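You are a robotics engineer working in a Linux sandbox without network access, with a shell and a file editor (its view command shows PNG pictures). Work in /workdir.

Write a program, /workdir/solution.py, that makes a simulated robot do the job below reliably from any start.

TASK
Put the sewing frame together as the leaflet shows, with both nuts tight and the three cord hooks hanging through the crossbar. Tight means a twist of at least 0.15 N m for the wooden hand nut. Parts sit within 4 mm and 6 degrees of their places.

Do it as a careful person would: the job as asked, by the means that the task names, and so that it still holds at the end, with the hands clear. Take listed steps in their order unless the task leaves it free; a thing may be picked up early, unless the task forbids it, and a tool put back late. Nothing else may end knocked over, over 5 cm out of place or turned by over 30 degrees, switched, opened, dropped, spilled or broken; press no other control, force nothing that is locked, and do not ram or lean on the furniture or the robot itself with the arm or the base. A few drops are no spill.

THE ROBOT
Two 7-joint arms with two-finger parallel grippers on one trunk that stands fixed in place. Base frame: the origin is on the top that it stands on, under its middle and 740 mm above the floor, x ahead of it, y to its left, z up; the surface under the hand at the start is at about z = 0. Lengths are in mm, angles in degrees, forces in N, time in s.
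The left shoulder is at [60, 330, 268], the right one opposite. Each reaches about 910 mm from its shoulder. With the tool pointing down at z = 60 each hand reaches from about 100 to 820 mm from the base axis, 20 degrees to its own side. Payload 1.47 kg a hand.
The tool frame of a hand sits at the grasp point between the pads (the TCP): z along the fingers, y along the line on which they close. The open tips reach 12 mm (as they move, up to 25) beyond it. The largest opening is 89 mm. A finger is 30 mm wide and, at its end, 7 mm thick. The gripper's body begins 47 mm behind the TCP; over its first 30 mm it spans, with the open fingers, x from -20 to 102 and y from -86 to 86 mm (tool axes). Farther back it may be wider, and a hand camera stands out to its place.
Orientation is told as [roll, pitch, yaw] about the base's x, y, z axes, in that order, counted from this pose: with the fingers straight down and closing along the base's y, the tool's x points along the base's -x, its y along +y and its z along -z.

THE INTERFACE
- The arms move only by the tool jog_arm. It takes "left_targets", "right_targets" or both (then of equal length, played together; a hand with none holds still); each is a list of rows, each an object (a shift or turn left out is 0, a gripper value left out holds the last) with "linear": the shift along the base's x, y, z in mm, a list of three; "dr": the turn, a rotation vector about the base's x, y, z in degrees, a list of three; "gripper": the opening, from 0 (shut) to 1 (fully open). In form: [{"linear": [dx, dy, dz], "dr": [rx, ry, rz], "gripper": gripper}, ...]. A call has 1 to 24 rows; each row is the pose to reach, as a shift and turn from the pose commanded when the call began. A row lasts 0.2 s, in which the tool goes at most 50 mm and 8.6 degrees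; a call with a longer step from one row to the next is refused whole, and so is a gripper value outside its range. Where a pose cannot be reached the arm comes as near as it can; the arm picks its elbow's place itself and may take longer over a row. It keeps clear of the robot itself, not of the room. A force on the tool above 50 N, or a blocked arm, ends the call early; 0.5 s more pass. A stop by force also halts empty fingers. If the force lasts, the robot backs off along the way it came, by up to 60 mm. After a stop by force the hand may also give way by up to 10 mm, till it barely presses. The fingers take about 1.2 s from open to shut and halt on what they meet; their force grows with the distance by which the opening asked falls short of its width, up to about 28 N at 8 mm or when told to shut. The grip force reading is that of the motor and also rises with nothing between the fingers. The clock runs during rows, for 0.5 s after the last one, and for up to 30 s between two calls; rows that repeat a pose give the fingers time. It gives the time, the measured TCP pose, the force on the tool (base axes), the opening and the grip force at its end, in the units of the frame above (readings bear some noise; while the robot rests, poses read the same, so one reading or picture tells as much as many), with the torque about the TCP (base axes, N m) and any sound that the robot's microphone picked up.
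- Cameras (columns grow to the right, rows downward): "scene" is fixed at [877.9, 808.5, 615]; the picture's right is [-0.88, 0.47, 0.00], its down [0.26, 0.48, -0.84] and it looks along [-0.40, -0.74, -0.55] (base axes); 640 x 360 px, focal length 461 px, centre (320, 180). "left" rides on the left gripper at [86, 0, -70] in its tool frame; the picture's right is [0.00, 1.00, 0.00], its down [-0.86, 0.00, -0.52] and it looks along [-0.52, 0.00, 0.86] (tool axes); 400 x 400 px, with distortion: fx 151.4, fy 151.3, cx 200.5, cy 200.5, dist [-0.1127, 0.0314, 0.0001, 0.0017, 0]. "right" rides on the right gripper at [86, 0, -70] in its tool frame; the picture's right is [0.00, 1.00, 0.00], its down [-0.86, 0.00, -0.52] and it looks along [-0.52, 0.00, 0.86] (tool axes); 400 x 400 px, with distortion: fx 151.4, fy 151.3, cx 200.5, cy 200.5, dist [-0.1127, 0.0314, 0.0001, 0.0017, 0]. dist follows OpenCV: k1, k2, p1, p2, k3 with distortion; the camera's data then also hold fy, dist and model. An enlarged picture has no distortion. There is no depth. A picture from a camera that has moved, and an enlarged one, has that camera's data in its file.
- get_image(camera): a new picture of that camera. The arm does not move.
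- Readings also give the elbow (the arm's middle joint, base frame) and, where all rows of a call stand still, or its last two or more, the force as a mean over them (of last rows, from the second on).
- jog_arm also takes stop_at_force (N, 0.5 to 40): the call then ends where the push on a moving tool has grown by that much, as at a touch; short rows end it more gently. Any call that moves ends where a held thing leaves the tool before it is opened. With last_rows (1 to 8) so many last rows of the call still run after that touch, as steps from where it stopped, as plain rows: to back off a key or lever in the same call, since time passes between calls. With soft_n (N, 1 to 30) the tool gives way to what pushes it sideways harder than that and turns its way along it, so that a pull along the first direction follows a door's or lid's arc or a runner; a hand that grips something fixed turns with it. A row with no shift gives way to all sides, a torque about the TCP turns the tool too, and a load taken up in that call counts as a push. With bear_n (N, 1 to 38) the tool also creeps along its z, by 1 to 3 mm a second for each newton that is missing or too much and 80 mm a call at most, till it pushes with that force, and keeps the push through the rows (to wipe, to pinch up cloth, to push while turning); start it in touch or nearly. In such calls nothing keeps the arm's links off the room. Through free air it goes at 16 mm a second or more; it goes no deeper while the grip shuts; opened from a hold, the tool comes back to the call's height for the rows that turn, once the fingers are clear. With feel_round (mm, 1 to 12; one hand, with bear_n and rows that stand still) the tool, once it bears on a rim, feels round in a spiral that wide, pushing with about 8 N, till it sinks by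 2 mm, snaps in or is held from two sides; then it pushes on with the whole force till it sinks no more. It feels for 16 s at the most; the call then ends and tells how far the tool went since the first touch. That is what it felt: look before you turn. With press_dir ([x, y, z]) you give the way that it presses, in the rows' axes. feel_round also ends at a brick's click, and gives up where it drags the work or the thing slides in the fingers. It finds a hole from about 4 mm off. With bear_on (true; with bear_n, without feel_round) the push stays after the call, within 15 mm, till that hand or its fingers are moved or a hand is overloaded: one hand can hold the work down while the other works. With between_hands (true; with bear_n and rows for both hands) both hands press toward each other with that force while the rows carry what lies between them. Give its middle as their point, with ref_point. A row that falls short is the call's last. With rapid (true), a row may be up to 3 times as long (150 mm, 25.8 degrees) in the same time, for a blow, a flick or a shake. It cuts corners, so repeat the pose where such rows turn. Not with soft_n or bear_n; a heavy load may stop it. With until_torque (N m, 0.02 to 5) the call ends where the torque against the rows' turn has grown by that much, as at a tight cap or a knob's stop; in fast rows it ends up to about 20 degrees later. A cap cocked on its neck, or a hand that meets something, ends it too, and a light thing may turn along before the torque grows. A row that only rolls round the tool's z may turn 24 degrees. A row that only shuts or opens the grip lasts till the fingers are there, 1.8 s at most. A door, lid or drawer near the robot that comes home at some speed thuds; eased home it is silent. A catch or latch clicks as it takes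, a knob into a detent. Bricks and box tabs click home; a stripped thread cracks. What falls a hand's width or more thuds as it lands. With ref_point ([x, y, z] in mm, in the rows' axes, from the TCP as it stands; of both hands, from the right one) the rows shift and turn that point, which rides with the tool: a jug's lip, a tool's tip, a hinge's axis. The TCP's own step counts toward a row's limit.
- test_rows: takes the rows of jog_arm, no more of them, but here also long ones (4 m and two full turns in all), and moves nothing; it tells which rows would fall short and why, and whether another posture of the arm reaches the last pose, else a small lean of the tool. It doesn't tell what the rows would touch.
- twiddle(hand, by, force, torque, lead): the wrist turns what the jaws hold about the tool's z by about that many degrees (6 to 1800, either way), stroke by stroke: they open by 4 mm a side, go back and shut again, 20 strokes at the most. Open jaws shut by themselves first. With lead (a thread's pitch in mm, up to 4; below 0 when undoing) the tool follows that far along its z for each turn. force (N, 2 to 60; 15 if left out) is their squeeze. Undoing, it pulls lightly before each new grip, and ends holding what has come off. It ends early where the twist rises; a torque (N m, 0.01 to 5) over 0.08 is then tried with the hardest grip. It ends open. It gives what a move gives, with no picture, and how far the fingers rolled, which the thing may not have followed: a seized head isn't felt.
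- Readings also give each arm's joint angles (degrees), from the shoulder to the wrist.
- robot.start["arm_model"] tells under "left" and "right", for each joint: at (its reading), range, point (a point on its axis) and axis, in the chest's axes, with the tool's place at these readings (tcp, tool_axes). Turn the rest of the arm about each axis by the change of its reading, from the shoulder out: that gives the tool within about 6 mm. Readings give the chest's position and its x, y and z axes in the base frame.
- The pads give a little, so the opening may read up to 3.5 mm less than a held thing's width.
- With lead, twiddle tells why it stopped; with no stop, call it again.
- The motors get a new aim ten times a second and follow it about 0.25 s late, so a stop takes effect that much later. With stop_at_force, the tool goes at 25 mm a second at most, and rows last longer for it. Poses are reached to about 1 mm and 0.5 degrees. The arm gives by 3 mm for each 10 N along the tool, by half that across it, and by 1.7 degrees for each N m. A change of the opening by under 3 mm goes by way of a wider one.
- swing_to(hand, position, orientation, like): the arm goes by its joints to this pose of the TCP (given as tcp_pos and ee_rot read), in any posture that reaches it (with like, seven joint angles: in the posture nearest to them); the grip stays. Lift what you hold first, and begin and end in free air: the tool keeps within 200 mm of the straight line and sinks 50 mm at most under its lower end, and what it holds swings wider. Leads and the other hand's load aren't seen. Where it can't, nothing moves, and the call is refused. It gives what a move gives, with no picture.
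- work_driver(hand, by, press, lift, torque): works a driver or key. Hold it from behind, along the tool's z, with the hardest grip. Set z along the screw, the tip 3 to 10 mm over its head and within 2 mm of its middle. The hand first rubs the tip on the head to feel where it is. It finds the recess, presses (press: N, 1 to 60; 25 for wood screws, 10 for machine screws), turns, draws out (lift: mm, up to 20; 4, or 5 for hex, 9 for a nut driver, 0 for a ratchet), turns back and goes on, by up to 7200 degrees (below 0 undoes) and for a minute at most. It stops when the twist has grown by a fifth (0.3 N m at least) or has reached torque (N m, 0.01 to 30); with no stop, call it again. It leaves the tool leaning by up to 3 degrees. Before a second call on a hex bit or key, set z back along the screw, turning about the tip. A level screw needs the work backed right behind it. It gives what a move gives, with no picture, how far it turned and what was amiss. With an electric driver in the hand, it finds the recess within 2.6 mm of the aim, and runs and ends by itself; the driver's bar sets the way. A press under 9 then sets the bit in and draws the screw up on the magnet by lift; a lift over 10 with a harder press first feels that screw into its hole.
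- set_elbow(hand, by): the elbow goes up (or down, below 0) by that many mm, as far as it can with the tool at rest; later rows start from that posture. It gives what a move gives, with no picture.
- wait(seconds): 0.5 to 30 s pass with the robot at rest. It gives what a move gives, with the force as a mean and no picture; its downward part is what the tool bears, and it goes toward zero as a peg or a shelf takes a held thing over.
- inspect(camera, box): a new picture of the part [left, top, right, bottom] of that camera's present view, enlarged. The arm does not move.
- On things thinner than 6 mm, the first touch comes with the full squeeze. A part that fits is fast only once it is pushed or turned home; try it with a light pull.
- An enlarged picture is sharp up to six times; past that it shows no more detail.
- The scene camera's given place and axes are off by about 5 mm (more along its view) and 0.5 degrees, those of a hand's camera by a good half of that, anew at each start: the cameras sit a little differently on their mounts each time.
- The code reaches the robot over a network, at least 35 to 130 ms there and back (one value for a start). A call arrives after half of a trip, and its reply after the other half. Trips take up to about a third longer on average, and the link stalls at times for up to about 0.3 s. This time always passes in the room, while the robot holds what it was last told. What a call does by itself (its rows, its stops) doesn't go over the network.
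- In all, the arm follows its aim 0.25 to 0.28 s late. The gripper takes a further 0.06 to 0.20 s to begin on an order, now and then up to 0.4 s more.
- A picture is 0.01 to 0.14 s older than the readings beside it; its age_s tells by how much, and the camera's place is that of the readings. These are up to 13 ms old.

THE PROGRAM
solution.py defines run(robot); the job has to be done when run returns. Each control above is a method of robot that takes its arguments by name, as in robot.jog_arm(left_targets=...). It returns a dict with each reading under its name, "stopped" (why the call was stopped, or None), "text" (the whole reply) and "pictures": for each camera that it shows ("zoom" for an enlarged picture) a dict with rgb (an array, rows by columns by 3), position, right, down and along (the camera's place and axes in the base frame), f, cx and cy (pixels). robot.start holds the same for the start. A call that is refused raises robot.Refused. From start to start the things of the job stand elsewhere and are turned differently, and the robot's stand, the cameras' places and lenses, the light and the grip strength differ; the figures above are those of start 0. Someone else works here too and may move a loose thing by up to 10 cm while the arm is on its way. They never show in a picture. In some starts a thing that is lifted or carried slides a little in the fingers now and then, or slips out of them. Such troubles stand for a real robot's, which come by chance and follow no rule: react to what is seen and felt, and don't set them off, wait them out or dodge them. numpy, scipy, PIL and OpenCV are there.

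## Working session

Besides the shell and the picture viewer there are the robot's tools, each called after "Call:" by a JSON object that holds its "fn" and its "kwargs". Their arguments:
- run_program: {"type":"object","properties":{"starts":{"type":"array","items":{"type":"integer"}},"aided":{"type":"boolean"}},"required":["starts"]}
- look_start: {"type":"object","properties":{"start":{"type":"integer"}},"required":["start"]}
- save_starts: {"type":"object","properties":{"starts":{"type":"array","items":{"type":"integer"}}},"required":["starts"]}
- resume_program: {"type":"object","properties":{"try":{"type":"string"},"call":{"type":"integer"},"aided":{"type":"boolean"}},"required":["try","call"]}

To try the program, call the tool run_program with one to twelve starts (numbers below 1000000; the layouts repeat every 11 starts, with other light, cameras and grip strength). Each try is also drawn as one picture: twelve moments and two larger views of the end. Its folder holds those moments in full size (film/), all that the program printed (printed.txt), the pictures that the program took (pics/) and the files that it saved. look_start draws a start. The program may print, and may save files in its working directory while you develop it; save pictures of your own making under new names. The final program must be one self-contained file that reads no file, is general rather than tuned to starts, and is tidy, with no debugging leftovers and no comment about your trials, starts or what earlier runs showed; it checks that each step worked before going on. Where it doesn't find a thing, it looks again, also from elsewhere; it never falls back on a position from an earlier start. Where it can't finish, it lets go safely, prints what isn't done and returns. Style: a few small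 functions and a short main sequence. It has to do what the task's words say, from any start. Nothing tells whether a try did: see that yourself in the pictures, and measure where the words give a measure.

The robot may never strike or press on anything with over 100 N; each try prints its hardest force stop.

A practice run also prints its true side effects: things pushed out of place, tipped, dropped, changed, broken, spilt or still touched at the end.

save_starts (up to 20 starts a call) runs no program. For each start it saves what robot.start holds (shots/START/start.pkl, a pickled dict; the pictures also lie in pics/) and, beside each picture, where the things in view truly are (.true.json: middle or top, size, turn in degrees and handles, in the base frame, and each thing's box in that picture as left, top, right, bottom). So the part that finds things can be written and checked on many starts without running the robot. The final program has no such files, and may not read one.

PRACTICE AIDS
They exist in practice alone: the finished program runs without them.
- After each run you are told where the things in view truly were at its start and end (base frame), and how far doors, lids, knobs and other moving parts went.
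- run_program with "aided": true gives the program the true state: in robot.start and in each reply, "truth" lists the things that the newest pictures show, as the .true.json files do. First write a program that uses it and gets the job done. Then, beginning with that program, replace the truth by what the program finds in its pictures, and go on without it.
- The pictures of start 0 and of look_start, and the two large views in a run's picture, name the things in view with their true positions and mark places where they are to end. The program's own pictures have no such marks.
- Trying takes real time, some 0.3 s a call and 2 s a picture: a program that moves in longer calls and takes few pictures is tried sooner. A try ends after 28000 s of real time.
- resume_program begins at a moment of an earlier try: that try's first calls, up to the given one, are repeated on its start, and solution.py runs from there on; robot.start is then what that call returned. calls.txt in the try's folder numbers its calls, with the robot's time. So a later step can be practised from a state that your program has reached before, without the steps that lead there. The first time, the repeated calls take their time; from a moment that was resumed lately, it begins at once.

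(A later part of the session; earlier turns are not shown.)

```bash
cd /workdir; ls; ls dev; wc -l dev/p*.py; cat dev/p1_vision.py
```

```text
dev
pics
runs
shots
solution.py
start0
v
an.py
base.py
e1.py
e2.py
e3.py
e4.py
fit0.py
fixL.npy
m1.py
m2.py
p1_vision.py
p2_hand.py
p3_job.py
t1.py
  376 dev/p1_vision.py
  137 dev/p2_hand.py
  402 dev/p3_job.py
  915 total
"""Assemble the sewing frame in the leaflet's order, guided by the hand cameras and by touch.

Lengths are in mm and angles in degrees. A pose is a 4 x 4 matrix. A part's own frame has its
origin in the middle of its underside, z up and y along its length.
"""
from dataclasses import dataclass, field
from itertools import product
from typing import Callable

import cv2
import numpy as np
from numpy.linalg import inv, norm
from scipy import ndimage, optimize
from scipy.spatial.transform import Rotation

UP = np.array([0.0, 0.0, 1.0])


# ---------------------------------------------------------------- poses

def pose(xyz=(0, 0, 0), yaw=0.0, pitch=0.0, roll=0.0):
    T = np.eye(4)
    T[:3, :3] = Rotation.from_euler("xyz", [roll, pitch, yaw], degrees=True).as_matrix()
    T[:3, 3] = xyz
    return T


def tool_pose(xyz, yaw, pitch=0.0, roll=0.0):
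    """A hand's pose from its readings; the fingers point down when pitch and roll are 0."""
    return pose(xyz, yaw, pitch, roll) @ np.diag([-1.0, 1.0, -1.0, 1.0])


def nudged(T, step):
    """T shifted by step[:3] and turned about its origin by step[3:], both in the outer axes."""
    out = T.copy()
    out[:3, :3] = Rotation.from_rotvec(step[3:], degrees=True).as_matrix() @ T[:3, :3]
    out[:3, 3] += step[:3]
    return out


def step_to(A, B):
    """The step that nudges pose A onto pose B."""
    turn = Rotation.from_matrix(B[:3, :3] @ A[:3, :3].T).as_rotvec(degrees=True)
    return np.r_[B[:3, 3] - A[:3, 3], turn]


def raised(T, height):
    return pose(UP * height) @ T


def placed(T, points):
    return np.asarray(points, float) @ T[:3, :3].T + T[:3, 3]


def yaw_of(T):
    return np.degrees(np.arctan2(-T[0, 1], T[1, 1]))


def wrapped(angle, period=360.0):
    return (angle + period / 2) % period - period / 2


def unit(v):
    return v / np.maximum(norm(v, axis=-1, keepdims=True), 1e-9)


# ---------------------------------------------------------------- edge models of the parts
# A model has one row for each sample of an edge: point, tangent, the normals of the two faces
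# that meet there, and a flag for smooth surfaces, which show an edge only as an outline.

def edge(a, b, face, other, smooth=0, gap=3.0):
    a, b = np.array(a, float), np.array(b, float)
    count = max(1, round(norm(b - a) / gap))
    share = (np.arange(count) + 0.5) / count
    rest = np.r_[unit(b - a), face, other, smooth]
    return np.c_[a + np.outer(share, b - a), np.tile(rest, (count, 1))]


def rectangle(dx, dy, x=0.0, y=0.0):
    return np.array([(1, 1), (-1, 1), (-1, -1), (1, -1)]) * [dx / 2, dy / 2] + [x, y]


def polygon(radius, sides, y=0.0):
    angle = np.arange(sides) * 2 * np.pi / sides
    return radius * np.c_[np.cos(angle), np.sin(angle)] + [0, y]


def circle(radius, y=0.0):
    sides = int(16 + 2 * radius)
    return polygon(radius / np.cos(np.pi / sides), sides, y)


def rim(corners, z, face=UP, gap=3.0):
    """A level outline, between a level face and the walls round it."""
    return np.vstack([edge([*a, z], [*b, z], face, unit(np.r_[b[1] - a[1], a[0] - b[0], 0]), gap=gap)
                      for a, b in zip(corners, np.roll(corners, -1, axis=0))])


def hole(corners, z, gap=2.0):
    rows = rim(corners, z, gap=gap)
    rows[:, 9:12] = UP
    return rows


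def ridges(corners, low, high):
    """The upright edges of a prism."""
    walls = rim(corners, 0, gap=np.inf)[:, 9:12]
    return np.vstack([edge([*c, low], [*c, high], walls[i - 1], walls[i]) for i, c in enumerate(corners)])


def tube(a, b, radius, gap=3.0):
    """A round rod whose axis is square to x."""
    side = np.cross(unit(np.subtract(b, a)), [1, 0, 0])
    ring = [c * np.array([1, 0, 0]) + s * side for c, s in polygon(1, 72)]
    return np.vstack([edge(a + radius * ring[i - 1], b + radius * ring[i - 1], ring[i - 2] + ring[i - 1],
                           ring[i - 1] + ring[i], 1, gap) for i in range(len(ring))])


def is_wood(r, g, b):
    return 1.02 * g < r < 1.6 * g and b < 0.95 * g


def is_brown(r, g, b):
    return r > 1.08 * g


def is_red(r, g, b):
    return r > 1.5 * g and b > 0.4 * g


def is_black(r, g, b):
    return max(r, g, b) < 1.25 * min(r, g, b) + 12 and g < 1.08 * r + 2


def is_brass(r, g, b):
    return r < 1.45 * g and (b < 0.55 * g or g > 225)


@dataclass(eq=False)
class Kind:
    name: str
    size: tuple             # the box round it
    rest: float             # height of its underside where it is laid out
    period: float           # turn after which it looks the same from above, 0 if round
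    top: np.ndarray         # level edges that are seen from above
    tint: Callable          # test of its colour ...
    probes: list            # ... at these points
    sides: list = field(default_factory=list)   # further edges

    def __post_init__(self):
        self.edges = np.vstack([self.top, *self.sides])


BOARD_TOP, BED_TOP = 12.0, 36.0
ROW_X, POST_Y, SLOT_Y = 35.0, 112.0, 50.0       # the bed's row of holes, the crossbar's slots
GROOVE_DEPTH, TENON, SHOULDER, POST_LENGTH, PITCH = 9.0, 28.0, 163.5, 210.0, 3.0
COLLAR_HEIGHT, BAR_HEIGHT, NUT_HEIGHT, HOOK_DROP, HOOK_LENGTH = 11.0, 14.0, 16.0, 49.0, 61.0
HEXAGON = polygon(33.9 / np.sqrt(3), 6)
HOOK_WIRE = [(0, y, z) for y, z in [(0, 49), (0, 18), (4.6, 13.4), (6.5, 8.6), (4.6, 3.8), (0, 1.8),
                                    (-4.6, 3.8), (-6.5, 8.6)]]

BED = Kind("frame bed", (130, 274, BED_TOP), BOARD_TOP, 360,
           np.vstack([rim(rectangle(130, 274), BED_TOP, gap=6),
                      hole(rectangle(12.9, 159.2, ROW_X), BED_TOP, gap=5),
                      *[hole(rectangle(16.4, 16.4, ROW_X, y), BED_TOP) for y in (-POST_Y, POST_Y)]]),
           is_wood, [(x, y, BED_TOP) for x in (-40, 0) for y in (-100, 0, 100)])
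STRIP = Kind("fence strip", (12, 158, 22), BOARD_TOP, 180,
             np.vstack([rim(rectangle(11.7, 157.4), 22, gap=4),
                        *[edge((-4, y, 22), (4, y, 22), UP, UP, gap=1.2) for y in (-78.7, 78.7)]]),
             is_brown, [(0, y, 22) for y in (-70, -35, 0, 35, 70)])
POST = Kind("upright", (28, 28, POST_LENGTH), 16.0, 0,
            np.vstack([rim(circle(3.5), POST_LENGTH), rim(circle(12), SHOULDER), rim(circle(14), TENON + 3)]),
            is_wood, [(0, 0, z) for z in (50, 80, 110, 140, 170, 200)],
            [tube((0, 0, 45), (0, 0, 145), 9.5, 5), tube((0, 0, 168), (0, 0, 203), 5.7)])
COLLAR = Kind("collar", (36, 36, COLLAR_HEIGHT), BOARD_TOP, 0,
              np.vstack([rim(circle(18), COLLAR_HEIGHT), hole(circle(6.5), COLLAR_HEIGHT)]),
              is_black, [(*p, COLLAR_HEIGHT) for p in polygon(12, 6)], [rim(circle(18), 0, -UP)])
BAR = Kind("crossbar", (26, 262, BAR_HEIGHT), 20.0, 180,
           np.vstack([rim(rectangle(26, 262), BAR_HEIGHT, gap=5),
                      *[hole(circle(6.65, y), BAR_HEIGHT) for y in (-POST_Y, POST_Y)],
                      *[hole(rectangle(6.6, 22.4, 0, y), BAR_HEIGHT, 2.5) for y in (-SLOT_Y, 0, SLOT_Y)]]),
           is_wood, [(0, y, BAR_HEIGHT) for y in (-125, -80, -25, 25, 80, 125)])
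NUT = Kind("hand nut", (39, 34, NUT_HEIGHT), BOARD_TOP, 60,
           np.vstack([rim(HEXAGON, NUT_HEIGHT, gap=2.5), hole(circle(6.3), NUT_HEIGHT)]),
           is_red, [(*p, NUT_HEIGHT) for p in polygon(12, 6)],
           [rim(HEXAGON, 0, -UP), ridges(HEXAGON, 0, NUT_HEIGHT)])
HOOK = Kind("cord hook", (20, 20, HOOK_LENGTH), 27.0, 0, rim(circle(9.8), HOOK_LENGTH),
            is_brass, [(*p, HOOK_LENGTH) for p in polygon(6, 6)],
            [rim(circle(9.8), HOOK_DROP, -UP), tube((0, 0, HOOK_DROP), (0, 0, HOOK_LENGTH), 10, 2)])


# ---------------------------------------------------------------- seeing

class View:
    """A picture from a hand's camera. `mount` is the camera's error: a step in its own axes."""

    def __init__(self, picture, mount, tool, opening):
        self.picture, self.mount, self.tool, self.opening = picture, mount, tool, opening
        self.rgb = picture["rgb"].astype(np.float32)
        self.told = camera_pose(picture)

    def camera(self):
        return self.told @ nudged(np.eye(4), self.mount)

    def project(self, points):
        p, local = self.picture, placed(inv(self.camera()), points)
        xy = local[..., :2] / np.maximum(local[..., 2:], 1.0)
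        return lens(p, xy) - 0.5

    def scale(self, point):
        """Pixels for each mm at this point."""
        return self.picture["f"] / max(placed(inv(self.camera()), point)[2], 20.0)

    def shows(self, points, margin=3):
        """Which points lie in the picture and are not behind the hand itself."""
        uv = self.project(points)
        inside = np.all((uv > margin) & (uv < np.array(self.rgb.shape[1::-1]) - 1 - margin), axis=-1)
        eye, ends = placed(inv(self.tool), self.camera()[:3, 3]), placed(inv(self.tool), points)
        ray, half = ends - eye + 1e-6, self.opening / 2
        for low, high in [((-16, half, -25), (16, half + 14, 26)), ((-16, -half - 14, -25), (16, -half, 26)),
                          ((-20, half + 4, -47), (20, half + 45, -12)), ((-20, -half - 45, -47), (20, -half - 4, -12)),
                          ((-40, -90, -200), (40, 90, -44))]:
            a, b = (np.array(low) - eye) / ray, (np.array(high) - eye) / ray
            enter, leave = np.minimum(a, b).max(axis=-1), np.maximum(a, b).min(axis=-1)
            inside &= ~((enter < leave) & (enter < 1) & (leave > 0))
        return inside

    def visible(self, edges, T):
        """The rows of a model that can be seen with the part at pose T."""
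        ray = placed(inv(T), self.camera()[:3, 3]) - edges[:, :3]
        one, two = (ray * edges[:, 6:9]).sum(axis=1) > 0, (ray * edges[:, 9:12]).sum(axis=1) > 0
        edges = edges[np.where(edges[:, 12] > 0, one != two, one | two)]
        return edges[self.shows(placed(T, edges[:, :3]))]

    def sample(self, uv, image=None):
        """Values of the picture, or of a map of it, at these pixels."""
        image = self.rgb if image is None else image
        flat = uv.reshape(-1, 2).astype(np.float32)
        grid = np.pad(flat, ((0, -len(flat) % 512 or 512), (0, 0))).reshape(-1, 512, 2)
        values = cv2.remap(image, grid, None, cv2.INTER_LINEAR, borderMode=cv2.BORDER_REPLICATE)
        return values.reshape(-1, image.shape[2])[:len(flat)].reshape(*uv.shape[:-1], -1)


def camera_pose(picture):
    T = pose(picture["position"])
    T[:3, :3] = Rotation.from_matrix(np.c_[picture["right"], picture["down"], picture["along"]]).as_matrix()
    return T


def lens(picture, xy):
    """Pixels for directions x / z, y / z in a camera's axes."""
    if picture.get("dist") is not None:
        k1, k2, p1, p2, k3 = picture["dist"]
        x, y = xy[..., :1], xy[..., 1:]
        r2 = x * x + y * y
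        skew = np.concatenate([2 * p1 * x * y + p2 * (r2 + 2 * x * x), p1 * (r2 + 2 * y * y) + 2 * p2 * x * y], -1)
        xy = xy * (1 + r2 * (k1 + r2 * (k2 + r2 * k3))) + skew
    return xy * picture["f"] + [picture["cx"], picture["cy"]]


def edge_field(rgb, blur):
    """Each pixel's edge direction as a doubled angle, of length near 1 on any clear edge."""
    image = cv2.GaussianBlur(np.log(rgb + 15), (0, 0), blur)
    gx, gy = [cv2.Sobel(image, cv2.CV_32F, dx, 1 - dx) * (blur / 8) for dx in (1, 0)]
    xx, yy, xy = (gx * gx).sum(axis=2), (gy * gy).sum(axis=2), (gx * gy).sum(axis=2)
    return np.dstack([yy - xx, -2 * xy]) / (xx + yy + 0.05 ** 2)[..., None]


def doubled(direction):
    x, y = np.moveaxis(unit(direction), -1, 0)
    return np.stack([x * x - y * y, 2 * x * y], axis=-1)


def trace(view, edges, T, reach):
    """Follow a model's visible edges in the picture, up to `reach` mm from where they are expected.

    Gives the model's points, the pixels found, the normals there and which points showed an edge.
    """
    edges = view.visible(edges, T)
    points = edges[:, :3]
    if not len(points):
        return points, np.zeros((0, 2)), np.zeros((0, 2)), np.zeros(0, bool)
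    uv = view.project(placed(T, points))
    along = unit(view.project(placed(T, points + 0.1 * edges[:, 3:6])) - uv)
    across = along[:, ::-1] * [-1, 1]
    band = max(reach * view.scale(placed(T, points.mean(axis=0))), 1.5)
    offsets = np.arange(-band - 3, band + 3.01, 0.25)
    line = uv[:, None] + offsets[:, None] * across[:, None]
    profile = np.mean([view.sample(line + k * along[:, None]) for k in (-1.5, 0, 1.5)], axis=0)
    slope = norm(ndimage.gaussian_filter1d(profile, 3.5, axis=1, order=1), axis=2) * 4
    strength = slope / (2.0 + 0.015 * profile.mean(axis=2))
    peak = (slope == ndimage.maximum_filter1d(slope, 7, axis=1)) & (abs(offsets) <= band) & (strength > 0.8)
    merit = peak * strength / (strength + 3) * np.exp(-(offsets / band) ** 2)
    return points, uv + offsets[merit.argmax(axis=1), None] * across, across, merit.max(axis=1) > 0


def misses(view, T, traced):
    points, found, across, seen = traced
    return ((view.project(placed(T, points[seen])) - found[seen]) * across[seen]).sum(axis=1)


def agreement(views, edges, T):
    """The share of a model's visible edges that the pictures bear out."""
    seen = np.concatenate([trace(view, edges, T, 0.4)[3] for view in views])
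    return seen.sum() / max(len(seen), 15)


def refine(views, edges, T, spread, reaches=(2.5, 1.2, 0.6, 0.4), axes=np.eye(4)):
    """Fit a model's pose to the pictures; `spread` is how far each step in `axes` may plausibly go."""
    spread, start = np.array(spread, float), inv(axes) @ T
    free, step = spread > 0, np.zeros(6)

    def moved(values):
        step[free] = values
        return axes @ nudged(start, step)

    def errors(values):
        at = moved(values)
        return np.concatenate([misses(view, at, t) for view, t in zip(views, traces)] + [values / spread[free]])

    for reach in reaches:
        traces = [trace(view, edges, T, reach) for view in views]
        T = moved(optimize.least_squares(errors, step[free], loss="soft_l1", f_scale=0.5, max_nfev=12).x)
    return T


def best_of(views, edges, poses, blur=1.0):
    """The one of many nearby poses whose edges, blurred by so many mm, match the pictures best."""
    poses, total, count = np.array(poses), 0.0, 1
    middle = poses[len(poses) // 2]
    for view in views:
        rows = view.visible(edges, middle)
        if not len(rows):
            continue
        rows = rows[::len(rows) // 150 + 1]
        strokes = edge_field(view.rgb, max(1.0, blur * view.scale(placed(middle, rows[:, :3].mean(axis=0)))))
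        uv, ahead = [view.project(np.einsum("nij,kj->nki", poses[:, :3, :3], p) + poses[:, None, :3, 3])
                     for p in (rows[:, :3], rows[:, :3] + 0.1 * rows[:, 3:6])]
        total = total + (view.sample(uv, strokes) * doubled(ahead - uv)).sum(axis=(1, 2))
        count += len(rows)
    return poses[np.argmax(total / count)] if count > 1 else middle


def has_tint(views, kind, T):
    points = placed(T, kind.probes)
    votes = [kind.tint(*rgb) for view in views for rgb in view.sample(view.project(points))[view.shows(points)]]
    return len(votes) > 1 and np.mean(votes) >= 0.6


def sweep(view, kind, z, centre, half, cell=1.5):
    """Likely poses of a kind of part, standing level at height z within a square, the best first."""
    ticks = np.arange(-half, half + cell, cell)
    xs, ys = np.meshgrid(centre[0] + ticks, centre[1] + ticks)
    fields = {}
    for level in np.unique(kind.top[:, 2]):
        points = np.dstack([xs, ys, np.full_like(xs, z + level)])
        smooth = cv2.GaussianBlur(view.rgb, (0, 0), max(0.3, 0.4 * cell * view.scale([*centre[:2], z + level])))
        fields[level] = edge_field(view.sample(view.project(points), smooth), 0.9) * view.shows(points)[..., None]
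    radius = int(norm(kind.top[:, :2], axis=1).max() / cell) + 2
    turns = np.arange(0, kind.period, 120 / radius) if kind.period else [0.0]
    best, best_turn = np.full(xs.shape, -1.0), np.zeros(xs.shape)
    for turn in turns:
        score = 0.0
        for level, strokes in fields.items():
            rows, spin = kind.top[kind.top[:, 2] == level], pose(yaw=turn)
            column, row = np.round(placed(spin, rows[:, :3])[:, :2] / cell + radius).astype(int).T
            stamp = np.zeros((2 * radius + 1, 2 * radius + 1, 2), np.float32)
            np.add.at(stamp, (row, column), doubled(placed(spin, rows[:, 3:6])[:, :2]) / len(kind.top))
            for c in (0, 1):
                score = score + cv2.filter2D(strokes[..., c].copy(), -1, stamp[..., c].copy(),
                                             borderType=cv2.BORDER_CONSTANT)
        best_turn[score > best] = turn
        best = np.maximum(best, score)
    peaks = np.argwhere((best == ndimage.maximum_filter(best, 9)) & (best > 0.25))
    peaks = sorted(map(tuple, peaks), key=lambda at: -best[at])
    return [(best[at], pose([xs[at], ys[at], z], best_turn[at])) for at in peaks[:25]]
```

```bash
cd /workdir; cat dev/p2_hand.py
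```

```text
# ---------------------------------------------------------------- the hands

FULL_OPENING, TIP = 89.0, 25.0      # the fingertips reach up to TIP beyond the tool's origin
ARM_SPAN = 640.0                    # from the shoulder to the wrist, with the elbow a little bent


class Trouble(Exception):
    """A step went wrong; it may be tried again."""


class Hand:
    """One arm with its camera. Its pose is taken from the camera's, which reads more truly."""

    def __init__(self, robot, side):
        self.robot, self.side, self.sign = robot, side, 1 if side == "left" else -1
        self.reply, self.mount, self.bias = robot.start, np.zeros(6), np.zeros(6)
        self.optics = robot.get_image(camera=side)["pictures"][side]
        self.carriers = [inv(self.reading()) @ camera_pose(self.optics)]
        self.aim = self.reading()
        self.part = self.grasp = None       # what it holds, and that part's pose in the tool's frame

    def __getitem__(self, name):
        return self.reply[f"{self.side}_{name}"]

    def call(self, control, **arguments):
        self.reply = getattr(self.robot, control)(**arguments)
        return self.reply["stopped"]

    def reading(self):
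        return tool_pose(self["tcp_pos"], *self["ee_rot"][::-1])

    def pose(self):
        return nudged(self.reading(), self.bias)

    def carrier(self):
        """The camera's told pose in the tool's frame."""
        return nudged(self.carriers[0], np.mean([step_to(self.carriers[0], c) for c in self.carriers], axis=0))

    def look(self, points, margin=10.0):
        """An enlarged picture of these points and a margin round them."""
        wide = View(self.optics, self.mount, self.pose(), 0)
        wide.told = self.pose() @ self.carrier()
        uv, size = wide.project(np.array(points)), np.array(wide.rgb.shape[1::-1])
        half = np.clip(np.ptp(uv, axis=0).max() / 2 + margin * wide.scale(np.mean(points, axis=0)), 30, size.min() / 2)
        middle = np.clip((uv.min(axis=0) + uv.max(axis=0)) / 2, half, size - half)
        box = [int(v) for v in (*(middle - half), *(middle + half))]
        picture = self.robot.inspect(camera=self.side, box=box)["pictures"]["zoom"]
        tool = camera_pose(picture) @ inv(self.carrier())
        self.bias = step_to(self.reading(), tool)
        return View(picture, self.mount, tool, self["width"])

    def reach(self, xyz):
        """How far the wrist is from the shoulder with the fingers pointing down at xyz."""
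        return np.hypot(np.hypot(xyz[0] - 60, xyz[1] - 330 * self.sign) - 76, xyz[2] - 21)

    def swing(self, xyz):
        """Go by the joints to the elbow-up posture, with the camera on the far side."""
        bearing = np.degrees(np.arctan2(330 - xyz[1] * self.sign, xyz[0] - 60))
        self.call("swing_to", hand=self.side, position=[float(v) for v in xyz], orientation=[0, 0, 180],
                  like=[bearing, 0, 0, 105, 0, 80, bearing])
        self.aim = self.pose()

    def follow(self, poses, pace=30.0, opening=None, **options):
        """Move through poses at so many mm a row; tells why it stopped early, if it did."""
        rows, last = [], self.aim
        for T in poses:
            step = step_to(last, T)
            count = int(max(norm(step[:3]) / pace, norm(step[3:]) / 7.5)) + 1
            rows += [nudged(last, step * (i + 1) / count) for i in range(count)]
            last = T
        rows.append(last)
        grip = {} if opening is None else {"gripper": min(opening / FULL_OPENING, 1.0)}
        for first in range(0, len(rows), 24):
            steps = [step_to(self.aim, T).round(3) for T in rows[first:first + 24]]
            targets = [{"linear": s[:3].tolist(), "dr": s[3:].tolist(), **grip} for s in steps]
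            stopped = self.call("jog_arm", **{f"{self.side}_targets": targets}, **options)
            if stopped:
                way = unit(steps[-1][:3])
                gone = step_to(self.aim, self.pose())
                self.aim = nudged(self.aim, np.r_[way * (way @ gone[:3]), 0, 0, 0] if "stop_at_force" in options else gone)
                return stopped
            self.aim = rows[first:first + 24][-1]
        return None

    def go(self, *poses, **options):
        """Move through free air."""
        stopped = self.follow(poses, **options)
        self.check_hold()
        off = step_to(self.aim, self.pose())
        if stopped or norm(off[:3]) > 8:
            self.aim = self.pose()
            raise Trouble(f"the {self.side} hand did not get there: {stopped}")
        self.aim = nudged(self.aim, off * [0.3, 0.3, 0.3, 0, 0, 0])

    def shift(self, by, **options):
        self.go(pose(by) @ self.aim, **options)

    def press(self, by, force, pace=2.0):
        """Move gently until the push has grown by `force`; tells whether it met something."""
        stopped = self.follow([pose(by) @ self.aim], pace, stop_at_force=force)
        self.check_hold()
        return stopped is not None

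    def steer(self, point, goal, within=0.35):
        """Bring a point of the tool's frame over a goal as closely as the arm's small steps allow."""
        for gain in (1.0, 0.7, 0.6, 0.6, 0.6):
            miss = goal - placed(self.pose(), point)
            if norm(miss[:2]) < within and abs(miss[2]) < 1.5:
                return
            self.follow([pose(gain * miss) @ self.aim])
            self.check_hold()

    def set_fingers(self, opening):
        self.call("jog_arm", **{f"{self.side}_targets": [{"gripper": min(opening / FULL_OPENING, 1.0)}]})

    def check_hold(self):
        if self.part and self["width"] < self.hold_width - 4:
            part, self.part = self.part, None
            part.pose, part.lost = self.pose() @ self.grasp, True
            raise Trouble(f"the {part.kind.name} slipped out of the fingers")

    def let_go(self):
        self.part = None
        self.set_fingers(self["width"] + 16)

    def outline(self, opening=None):
        """Points on the underside of the hand and of what it holds, in the tool's frame."""
        half = (self["width"] if opening is None else opening) / 2
        points = [(x, s * y, z) for s in (-1, 1) for xs, y, z in
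                  [((-15, 0, 15), half, TIP), ((-15, 0, 15), half + 9, TIP), ((-15, 15), half + 18, 5),
                   ((-18, 18), half + 42, -22), ((-35, 0, 35), 20, -47), ((-35, 0, 35), 50, -47),
                   ((55, 80, 102), 20, -50), ((-60, -85), 22, -70)] for x in xs]
        if self.part:
            points += list(placed(self.grasp, self.part.filling()))
        return np.array(points, float)
```

```bash
cd /workdir; cat dev/p3_job.py
```

```text
# ---------------------------------------------------------------- the bench

@dataclass(eq=False)
class Part:
    kind: Kind
    pose: np.ndarray
    seated: bool = False
    lost: bool = False

    def corners(self):
        return np.array(list(product((-0.5, 0.5), (-0.5, 0.5), (0, 1)))) * self.kind.size

    def filling(self):
        size = np.array(self.kind.size)
        ticks = [np.linspace(low, low + 1, int(length / 15) + 2) for low, length in zip((-0.5, -0.5, 0), size)]
        return np.array(list(product(*ticks))) * size

    def heights(self, points, margin):
        """The height of its top under each point, or 0."""
        corners = placed(self.pose, self.corners())
        flat = pose(self.pose[:3, 3], yaw_of(self.pose))
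        outline, local = placed(inv(flat), corners)[:, :2], placed(inv(flat), points)[..., :2]
        over = np.all((local > outline.min(axis=0) - margin) & (local < outline.max(axis=0) + margin), axis=-1)
        return over * corners[:, 2].max()


COUNTS = {BED: 1, RACK: 1, STAND: 1, BAR: 1, STRIP: 1, POST: 2, COLLAR: 2, NUT: 2, HOOK: 3}


def detect(view, kind, z, centre, half):
    """Poses of the parts of a kind that a view shows near a point, the surest first."""
    cell = 2.5 if kind is BED else 1.5 if half > 60 else 1.0
    found = []
    for score, T in sweep(view, kind, z, centre, half, cell):
        if score > kind.least and has_tint([view], kind, T):
            T = refine([view], kind.top, T, (5, 5, 0, 0, 0, 5 if kind.period else 0))
            if agreement([view], kind.top, T) > 0.55:
                found.append((score, T))
    return found


class Bench:
    """The two hands and what is known of the things before them."""

    def __init__(self, robot):
        self.hands = [Hand(robot, side) for side in ("left", "right")]
        self.parts, self.active = [], None

    def of(self, kind, seated=None):
        return [p for p in self.parts if p.kind is kind and seated in (None, p.seated)]

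    @property
    def bed(self):
        return self.of(BED)[0]

    def lift_needed(self, hand, T, margin, opening=None, ignoring=None):
        """How far a hand at pose T would have to rise to stand above everything near it."""
        points = placed(T, hand.outline(opening))
        tops = [p.heights(points, margin) for p in self.parts if p not in (hand.part, ignoring) and not p.lost]
        return (np.max([*tops, np.zeros(len(points))], axis=0) - points[:, 2]).max()

    def travel(self, hand, goal, opening=None):
        """Take a hand to a pose, over everything on the way."""
        self.use(hand)
        start = hand.aim
        step = step_to(start, goal)
        step[5] = wrapped(yaw_of(goal) - 180) - wrapped(yaw_of(start) - 180)
        count = int(max(norm(step[:2]) / 25, abs(step[5]) / 7)) + 1
        way = [nudged(start, step * i / count) for i in range(count)] + [goal]
        if count > 1:
            floor = 75 - min(placed(T, hand.outline())[:, 2].min() - T[2, 3] for T in (start, goal))
            z = np.array([max(T[2, 3] + max(self.lift_needed(hand, T, 20, FULL_OPENING) + 15, 0), floor) for T in way])
            apart = abs(np.subtract.outer(range(count + 1), range(count + 1)))
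            way = [raised(T, top - T[2, 3]) for T, top in zip(way, (z - 20 * np.maximum(apart - 1, 0)).max(axis=1))]
        hand.go(*way, goal, pace=35, opening=opening)

    def hover(self, hand, goal, opening=None):
        """Take a hand to a pose, or as far above it as it takes to stay clear."""
        self.travel(hand, raised(goal, max(self.lift_needed(hand, goal, 15, FULL_OPENING) + 12, 0)), opening)

    def use(self, hand):
        """Only one hand at a time is over the work."""
        other, self.active = self.active, hand
        if other not in (None, hand):
            self.active = other
            self.travel(other, tool_pose((400, 430 * other.sign, 340), 180))
            other.swing(other.pose()[:3, 3])
            self.active = hand

    def get_ready(self):
        for hand in self.hands:
            hand.shift(UP * max(360 - hand.aim[2, 3], 0))
        for hand in sorted(self.hands, key=lambda h: -h.sign * h.aim[1, 3]):
            hand.swing((420, 330 * hand.sign, 360))

    def note(self, kind, T):
        """Enter a sighting, unless something known already stands there."""
        middle = placed(T, UP * kind.size[2] / 2)
        taken = any(np.all(abs(placed(inv(p.pose), middle) - UP * p.kind.size[2] / 2) < np.array(p.kind.size) / 2 + 6)
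                    for p in self.parts if not p.lost and (p.kind is kind or p.kind not in (RACK, STAND)))
        if not taken and len(self.of(kind)) < COUNTS[kind]:
            self.parts.append(Part(kind, T))

    def survey(self):
        """Find every part, looking from further places while some are missing."""
        for x, y, z in [(420, 330, 360), (480, 200, 340), (380, 230, 330), (500, 400, 300)]:
            views = []
            for hand in self.hands:
                hand.go(tool_pose((x, y * hand.sign, z), 180))
                for centre in [(450, hand.sign * 110, 20), (450, hand.sign * 370, 20)]:
                    views.append((hand.look(placed(pose(centre), np.c_[rectangle(340, 400), np.zeros(4)]), 0), centre))
            for kind, count in COUNTS.items():
                if len(self.of(kind)) < count:
                    found = [f for view, centre in views for f in detect(view, kind, kind.rest, centre, 250)]
                    for _, T in sorted(found, key=lambda f: -f[0]):
                        self.note(kind, T)
            missing = [kind.name for kind, count in COUNTS.items() if len(self.of(kind)) < count]
            if not missing:
                return
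        raise Trouble("not found: " + ", ".join(missing))

    def sight(self, hand, part, within):
        """Look for a part near where it was; tells whether it was seen, and notes its pose."""
        kind, T = part.kind, part.pose
        view = hand.look(placed(T, part.corners()), within + 5)
        others = [p.pose[:2, 3] for p in self.of(kind) if p is not part and not p.lost]
        found = [F for _, F in detect(view, kind, T[2, 3], T[:3, 3], within + norm(kind.size[:2]) / 2 + 8)
                 if norm(F[:2, 3] - T[:2, 3]) < 1.5 * within and all(norm(F[:2, 3] - o) > 15 for o in others)]
        if not found:
            return False
        F = found[0] @ pose(yaw=kind.period * round(wrapped(yaw_of(T) - yaw_of(found[0])) / kind.period)
                            if kind.period else yaw_of(T))
        for other in self.parts:
            if part.kind is BED and other.seated:
                other.pose = F @ inv(T) @ other.pose
        part.pose = F
        return True

    def locate(self, hand, part, yaw=180.0, height=70.0):
        """Measure a part's pose from above it; if it has been moved, search more widely."""
        for _ in range(3):
            self.hover(hand, tool_pose(placed(part.pose, UP * (part.kind.size[2] + height)), yaw))
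            before = part.pose[:3, 3]
            if self.sight(hand, part, 15) and norm(part.pose[:3, 3] - before) < 20:
                return
            for aside in [(0, 0), (60, -60), (-30, 70)]:
                self.hover(hand, tool_pose((*(before[:2] + aside), max(before[2] + part.kind.size[2] + 90, 280)), 180))
                if self.sight(hand, part, 120):
                    break
            else:
                break
        part.lost = True
        raise Trouble(f"the {part.kind.name} is not where it was")

    def calibrate(self, hand):
        """Find the camera's error on its mount from views of the bed taken from three sides."""
        for _ in range(3):
            self.locate(hand, self.bed, height=170)
            views, row = [], placed(self.bed.pose, (ROW_X, 0, BED_TOP))
            for yaw, height in [(90, 150), (180, 80), (270, 150), (180, 260)]:
                self.hover(hand, tool_pose(row + UP * height, yaw))
                views.append(hand.look(placed(self.bed.pose, self.bed.corners())))
                hand.carriers.append(inv(hand.reading()) @ views[-1].told)
            T = fit_mount(views, hand.mount, self.bed.pose)
            if min(agreement([view], BED.top, T) for view in views) > 0.8:
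                self.bed.pose = T
                return
            hand.mount[:] = 0
        raise Trouble(f"the {hand.side} camera could not be calibrated")


def fit_mount(views, mount, bed):
    """Set `mount` so that all views agree on one pose of the bed, and give that pose."""
    def errors(values):
        mount[:] = values[:6]
        T = nudged(bed, np.r_[values[6:8], 0, 0, 0, values[8]])
        return np.concatenate([misses(view, T, t) for view, t in zip(views, traces)] + [mount / [4, 4, 4, .5, .5, .5]])

    shifts = [pose((x, y, 0)) @ bed for x, y in product(np.arange(-15, 16, 1.5), repeat=2)]
    starts = [refine([view], BED.top, best_of([view], BED.top, shifts), (9, 9, 9, 1, 1, 2)) for view in views]
    traces = [trace(view, BED.top, T, 0.6) for view, T in zip(views, starts)]
    values = optimize.least_squares(errors, np.r_[mount, 0, 0, 0], loss="soft_l1", f_scale=0.3).x
    errors(values)
    return nudged(bed, np.r_[values[6:8], 0, 0, 0, values[8]])


# ---------------------------------------------------------------- picking up

# For each kind: the height on the part at which the tool's origin stands, the width that is
# gripped, and the turns of the hand against the part that give such a grip.
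GRIPS = {STRIP: (36.0, 12, (90, 270)), POST: (190.0, 12, (180, 150, 210, 120, 240)),
         COLLAR: (26.5, 36, (180, 150, 210, 120, 240, 90, 270)), BAR: (25.0, 26, (90, 270)),
         NUT: (28.0, 34, range(0, 360, 60)), HOOK: (76.0, 20, (90, 270))}


def choose_hand(bench, part, goal):
    """The hand nearer to a part, unless only the other can also reach its place."""
    def strain(hand):
        fetch = hand.reach(placed(part.pose, UP * (part.kind.size[2] + 70)))
        return 20 * max(max(fetch, hand.reach((*goal[:2, 3], 300))) - ARM_SPAN, 0) + fetch + hand.reach(goal[:3, 3]) / 2
    return min(bench.hands, key=strain)


def grip_pose(bench, hand, part):
    """The grip on a part that leaves the hand the most room."""
    height, width, turns = GRIPS[part.kind]
    point = placed(part.pose, UP * height)
    base = yaw_of(part.pose) if part.kind.period or part.kind is HOOK else 0.0
    poses = [tool_pose(point, base + turn) for turn in turns if abs(wrapped(base + turn - 180)) < 125]

    def cost(T):
        crowding = sum(bench.lift_needed(hand, T, margin, width + 18, part) > 0 for margin in (1, 4, 8, 14, 22))
        return 100 * crowding + abs(wrapped(yaw_of(T) - 180 - 5 * hand.sign))
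    return min(poses, key=cost)


def pick(bench, hand, part):
    width = GRIPS[part.kind][1]
    for _ in range(4):
        bench.locate(hand, part, yaw_of(grip_pose(bench, hand, part)))
        grip = grip_pose(bench, hand, part)
        clear = max(placed(part.pose, part.corners())[:, 2].max() + TIP + 4 - grip[2, 3], 5)
        bench.travel(hand, raised(grip, clear), opening=width + 18)
        before = part.pose[:3, 3]
        if not bench.sight(hand, part, 10) or norm(part.pose[:3, 3] - before) > 3:
            continue
        grip[:2, 3] = placed(part.pose, UP * GRIPS[part.kind][0])[:2]
        if not hand.press(grip[:3, 3] - hand.pose()[:3, 3], 6, 4):
            hand.steer((0, 0, 0), grip[:3, 3], 0.6)
            hand.set_fingers(0)
            if abs(hand["width"] - width) < 3.5:
                hand.part, hand.grasp, hand.hold_width = part, inv(hand.pose()) @ part.pose, hand["width"]
                hand.grasp[1, 3] = 0
                return draw_out(hand)
            hand.set_fingers(width + 18)
        hand.shift(UP * 50)
    raise Trouble(f"the {part.kind.name} could not be gripped")


def draw_out(hand):
    """Lift the held part out of its stand or rack, easing it free where it catches."""
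    height = {POST: TENON + 8, HOOK: HOOK_DROP + 6}.get(hand.part.kind, 0)
    start = hand.aim
    for aside in [(0, 0), (0, 0), (1, 0), (-1, 0), (0, 2), (0, -2)]:
        if not height or not hand.press(start[:3, 3] + (*aside, height) - hand.aim[:3, 3], 8, 3):
            return
        hand.press(np.r_[start[:2, 3] - hand.aim[:2, 3], -3], 8)
    hand.press(start[:3, 3] - hand.aim[:3, 3], 8)
    raise Trouble(f"the {hand.part.kind.name} is caught in its holder")


def measure_grasp(hand):
    """See how the held part sits in the fingers, where it may have slid or swivelled."""
    part, kind = hand.part, hand.part.kind
    wide = hand.look(placed(hand.pose() @ hand.grasp, part.corners()), 20)
    pivot = pose((0, 0, 15))
    arm = norm(placed(inv(pivot) @ hand.grasp, part.corners()), axis=1).max()
    slides = [wide.tool @ pose((x, 0, z)) @ pivot @ pose(pitch=turn) @ inv(pivot) @ hand.grasp
              for x, z, turn in product(np.arange(-12, 12.1, 1.5), np.arange(-12, 12.1, 1.5),
                                        np.linspace(-1, 1, 21) * min(900 / arm, 25))]
    edges = np.vstack([kind.edges, *kind.hidden])
    T = best_of([wide], edges, slides)
    T = refine([wide], edges, T, (3, 0.3, 3, 0.3, 3, 0.3), axes=wide.tool)
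    views = [hand.look(placed(T, points), 8) for points in kind.details or [part.corners()]]
    if kind.hidden:
        T = best_of(views, np.vstack(kind.hidden), [T @ pose(yaw=turn) for turn in np.arange(-30, 30.1, 1.5)], 0.3)
    T = refine(views, edges, T, (2, 0.4, 2, 0.4, 2, 5 if kind.period or kind.hidden else 0), (1.2, 0.6, 0.4), wide.tool)
    hand.grasp = inv(views[-1].tool) @ T
    part.pose = T
    return agreement(views, edges, T)


# ---------------------------------------------------------------- putting in place

@dataclass
class Place:
    kind: Kind
    y: float                # along the bed's row of holes
    z: float                # of the part's underside, over the bed's underside
    depth: float            # how far the part goes down once it has entered
    part: Part = None


POST_FOOT = BED_TOP - TENON
COLLAR_SEAT = POST_FOOT + SHOULDER
BAR_SEAT = COLLAR_SEAT + COLLAR_HEIGHT
NUT_SEAT = BAR_SEAT + BAR_HEIGHT
POST_TOP = POST_FOOT + POST_LENGTH


def leaflet_steps():
    pair = (POST_Y, -POST_Y)
    return [Place(STRIP, 0, BED_TOP - GROOVE_DEPTH, GROOVE_DEPTH),
            *[Place(POST, y, POST_FOOT, TENON) for y in pair],
            *[Place(COLLAR, y, COLLAR_SEAT, POST_TOP - COLLAR_SEAT) for y in pair],
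            Place(BAR, 0, BAR_SEAT, POST_TOP - BAR_SEAT),
            *[Place(NUT, y, NUT_SEAT, POST_TOP - NUT_SEAT) for y in pair[::-1]],
            *[Place(HOOK, y, NUT_SEAT - HOOK_DROP, HOOK_DROP) for y in (-SLOT_Y, 0, SLOT_Y)]]


def planned(bench, place):
    return bench.bed.pose @ pose((ROW_X, place.y, place.z))


def post_tip(bench, hand, y):
    """Where the tip of a seated upright is; it leans a little in its hole."""
    upright = bench.bed.pose @ pose((ROW_X, y, POST_FOOT))
    view = hand.look(placed(upright, [UP * SHOULDER, UP * POST_LENGTH]), 16)
    leans = [upright @ pose(pitch=a, roll=b) for a, b in product(np.linspace(-1.2, 1.2, 13), repeat=2)]
    T = refine([view], POST_TIP, best_of([view], POST_TIP, leans, 0.4), (0, 0, 0, 1, 1, 0), (0.8, 0.5, 0.4))
    return placed(T if agreement([view], POST_TIP, T) > 0.5 else upright, UP * POST_LENGTH)


def held_at(hand, T):
    """The hand's pose that has the held part at pose T, or at a turn of it that is as good."""
    kind = hand.part.kind
    period = {POST: 90, HOOK: 360, COLLAR: 30}.get(kind, kind.period)
    poses = [T @ pose(yaw=turn) @ inv(hand.grasp) for turn in np.arange(0, 360, period)]
    return min(poses, key=lambda P: abs(wrapped(yaw_of(P) - 180)) + 0.2 * abs(wrapped(yaw_of(P) - yaw_of(hand.aim))))


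def measure_place(bench, hand, place):
    """Bring the held part over its place and measure that place afresh."""
    for _ in range(3):
        goal = planned(bench, place)
        above = held_at(hand, raised(goal, place.depth + (20 if place.kind is POST else 45)))
        bench.hover(hand, pose(bench.bed.pose[:3, 0] * (60 if place.kind is BAR else 0)) @ above)
        if bench.sight(hand, bench.bed, 15):
            break
        bench.locate(hand, bench.bed, yaw_of(hand.aim), 200)
    goal = planned(bench, place)
    if place.kind in (COLLAR, NUT):
        goal[:2, 3] = post_tip(bench, hand, place.y)[:2]
    if place.kind is BAR:
        one, two = [post_tip(bench, hand, y) for y in (-POST_Y, POST_Y)]
        goal = pose((*(one + two)[:2] / 2, goal[2, 3]), np.degrees(np.arctan2(one[0] - two[0], two[1] - one[1])))
    if place.kind is HOOK:
        bar = bench.of(BAR)[0]
        if not bench.sight(hand, bar, 8):
            raise Trouble("the crossbar is not on the uprights")
        slot = placed(bar.pose, (0, place.y * np.sign(bar.pose[:3, 1] @ goal[:3, 1]), 0))
        goal = pose((*slot[:2], goal[2, 3]), yaw_of(goal) + wrapped(yaw_of(bar.pose) - yaw_of(goal), 180))
    return goal


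def height_over(hand, goal):
    return (hand.pose() @ hand.grasp)[2, 3] - goal[2, 3]


def enter(bench, hand, place, left):
    """Lower the held part into its place until no more than `left` mm of the way remain."""
    for attempt in range(10):
        if attempt % 3 == 0:
            goal = measure_place(bench, hand, place)
            measure_grasp(hand)
            bench.travel(hand, held_at(hand, raised(goal, place.depth + 10)))
        measure_grasp(hand)
        hand.go(held_at(hand, raised(goal, place.depth + 3)))
        hand.steer(hand.grasp[:3, 3], goal[:3, 3] + UP * (place.depth + 2.5))
        for force in (6, 10, 14):
            met = hand.press(-UP * (height_over(hand, goal) + 3), force, 1.5 if force > 6 else 2.5)
            if height_over(hand, goal) < left or not met:
                break
        measure_grasp(hand)
        if height_over(hand, goal) < left:
            return goal
        hand.press(UP * (place.depth + 8 - height_over(hand, goal)), 15, 3)
    raise Trouble(f"the {place.kind.name} does not go into its place")


def tighten(hand, goal):
    for _ in range(4):
        hand.call("twiddle", hand=hand.side, by=1800, lead=PITCH, torque=0.25)
        hand.aim = hand.pose()
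        if hand.reply["stopped"]:
            return


def assemble(bench, place):
    loose = bench.of(place.kind, seated=False)
    part = min(loose, key=lambda p: norm(p.pose[:2, 3] - planned(bench, place)[:2, 3]))
    hand = choose_hand(bench, part, planned(bench, place))
    pick(bench, hand, part)
    goal = enter(bench, hand, place, place.depth - 3 if place.kind is NUT else 1.5)
    if place.kind is NUT:
        tighten(hand, goal)
    part.pose, part.seated, place.part = goal, True, part
    hand.let_go()
    hand.shift(UP * 55)


def run(robot):
    bench = Bench(robot)
    bench.get_ready()
    bench.survey()
    for hand in bench.hands[::-1]:
        bench.calibrate(hand)
    for place in leaflet_steps():
        assemble(bench, place)
    bench.use(bench.hands[0] if bench.active is bench.hands[1] else bench.hands[1])
```

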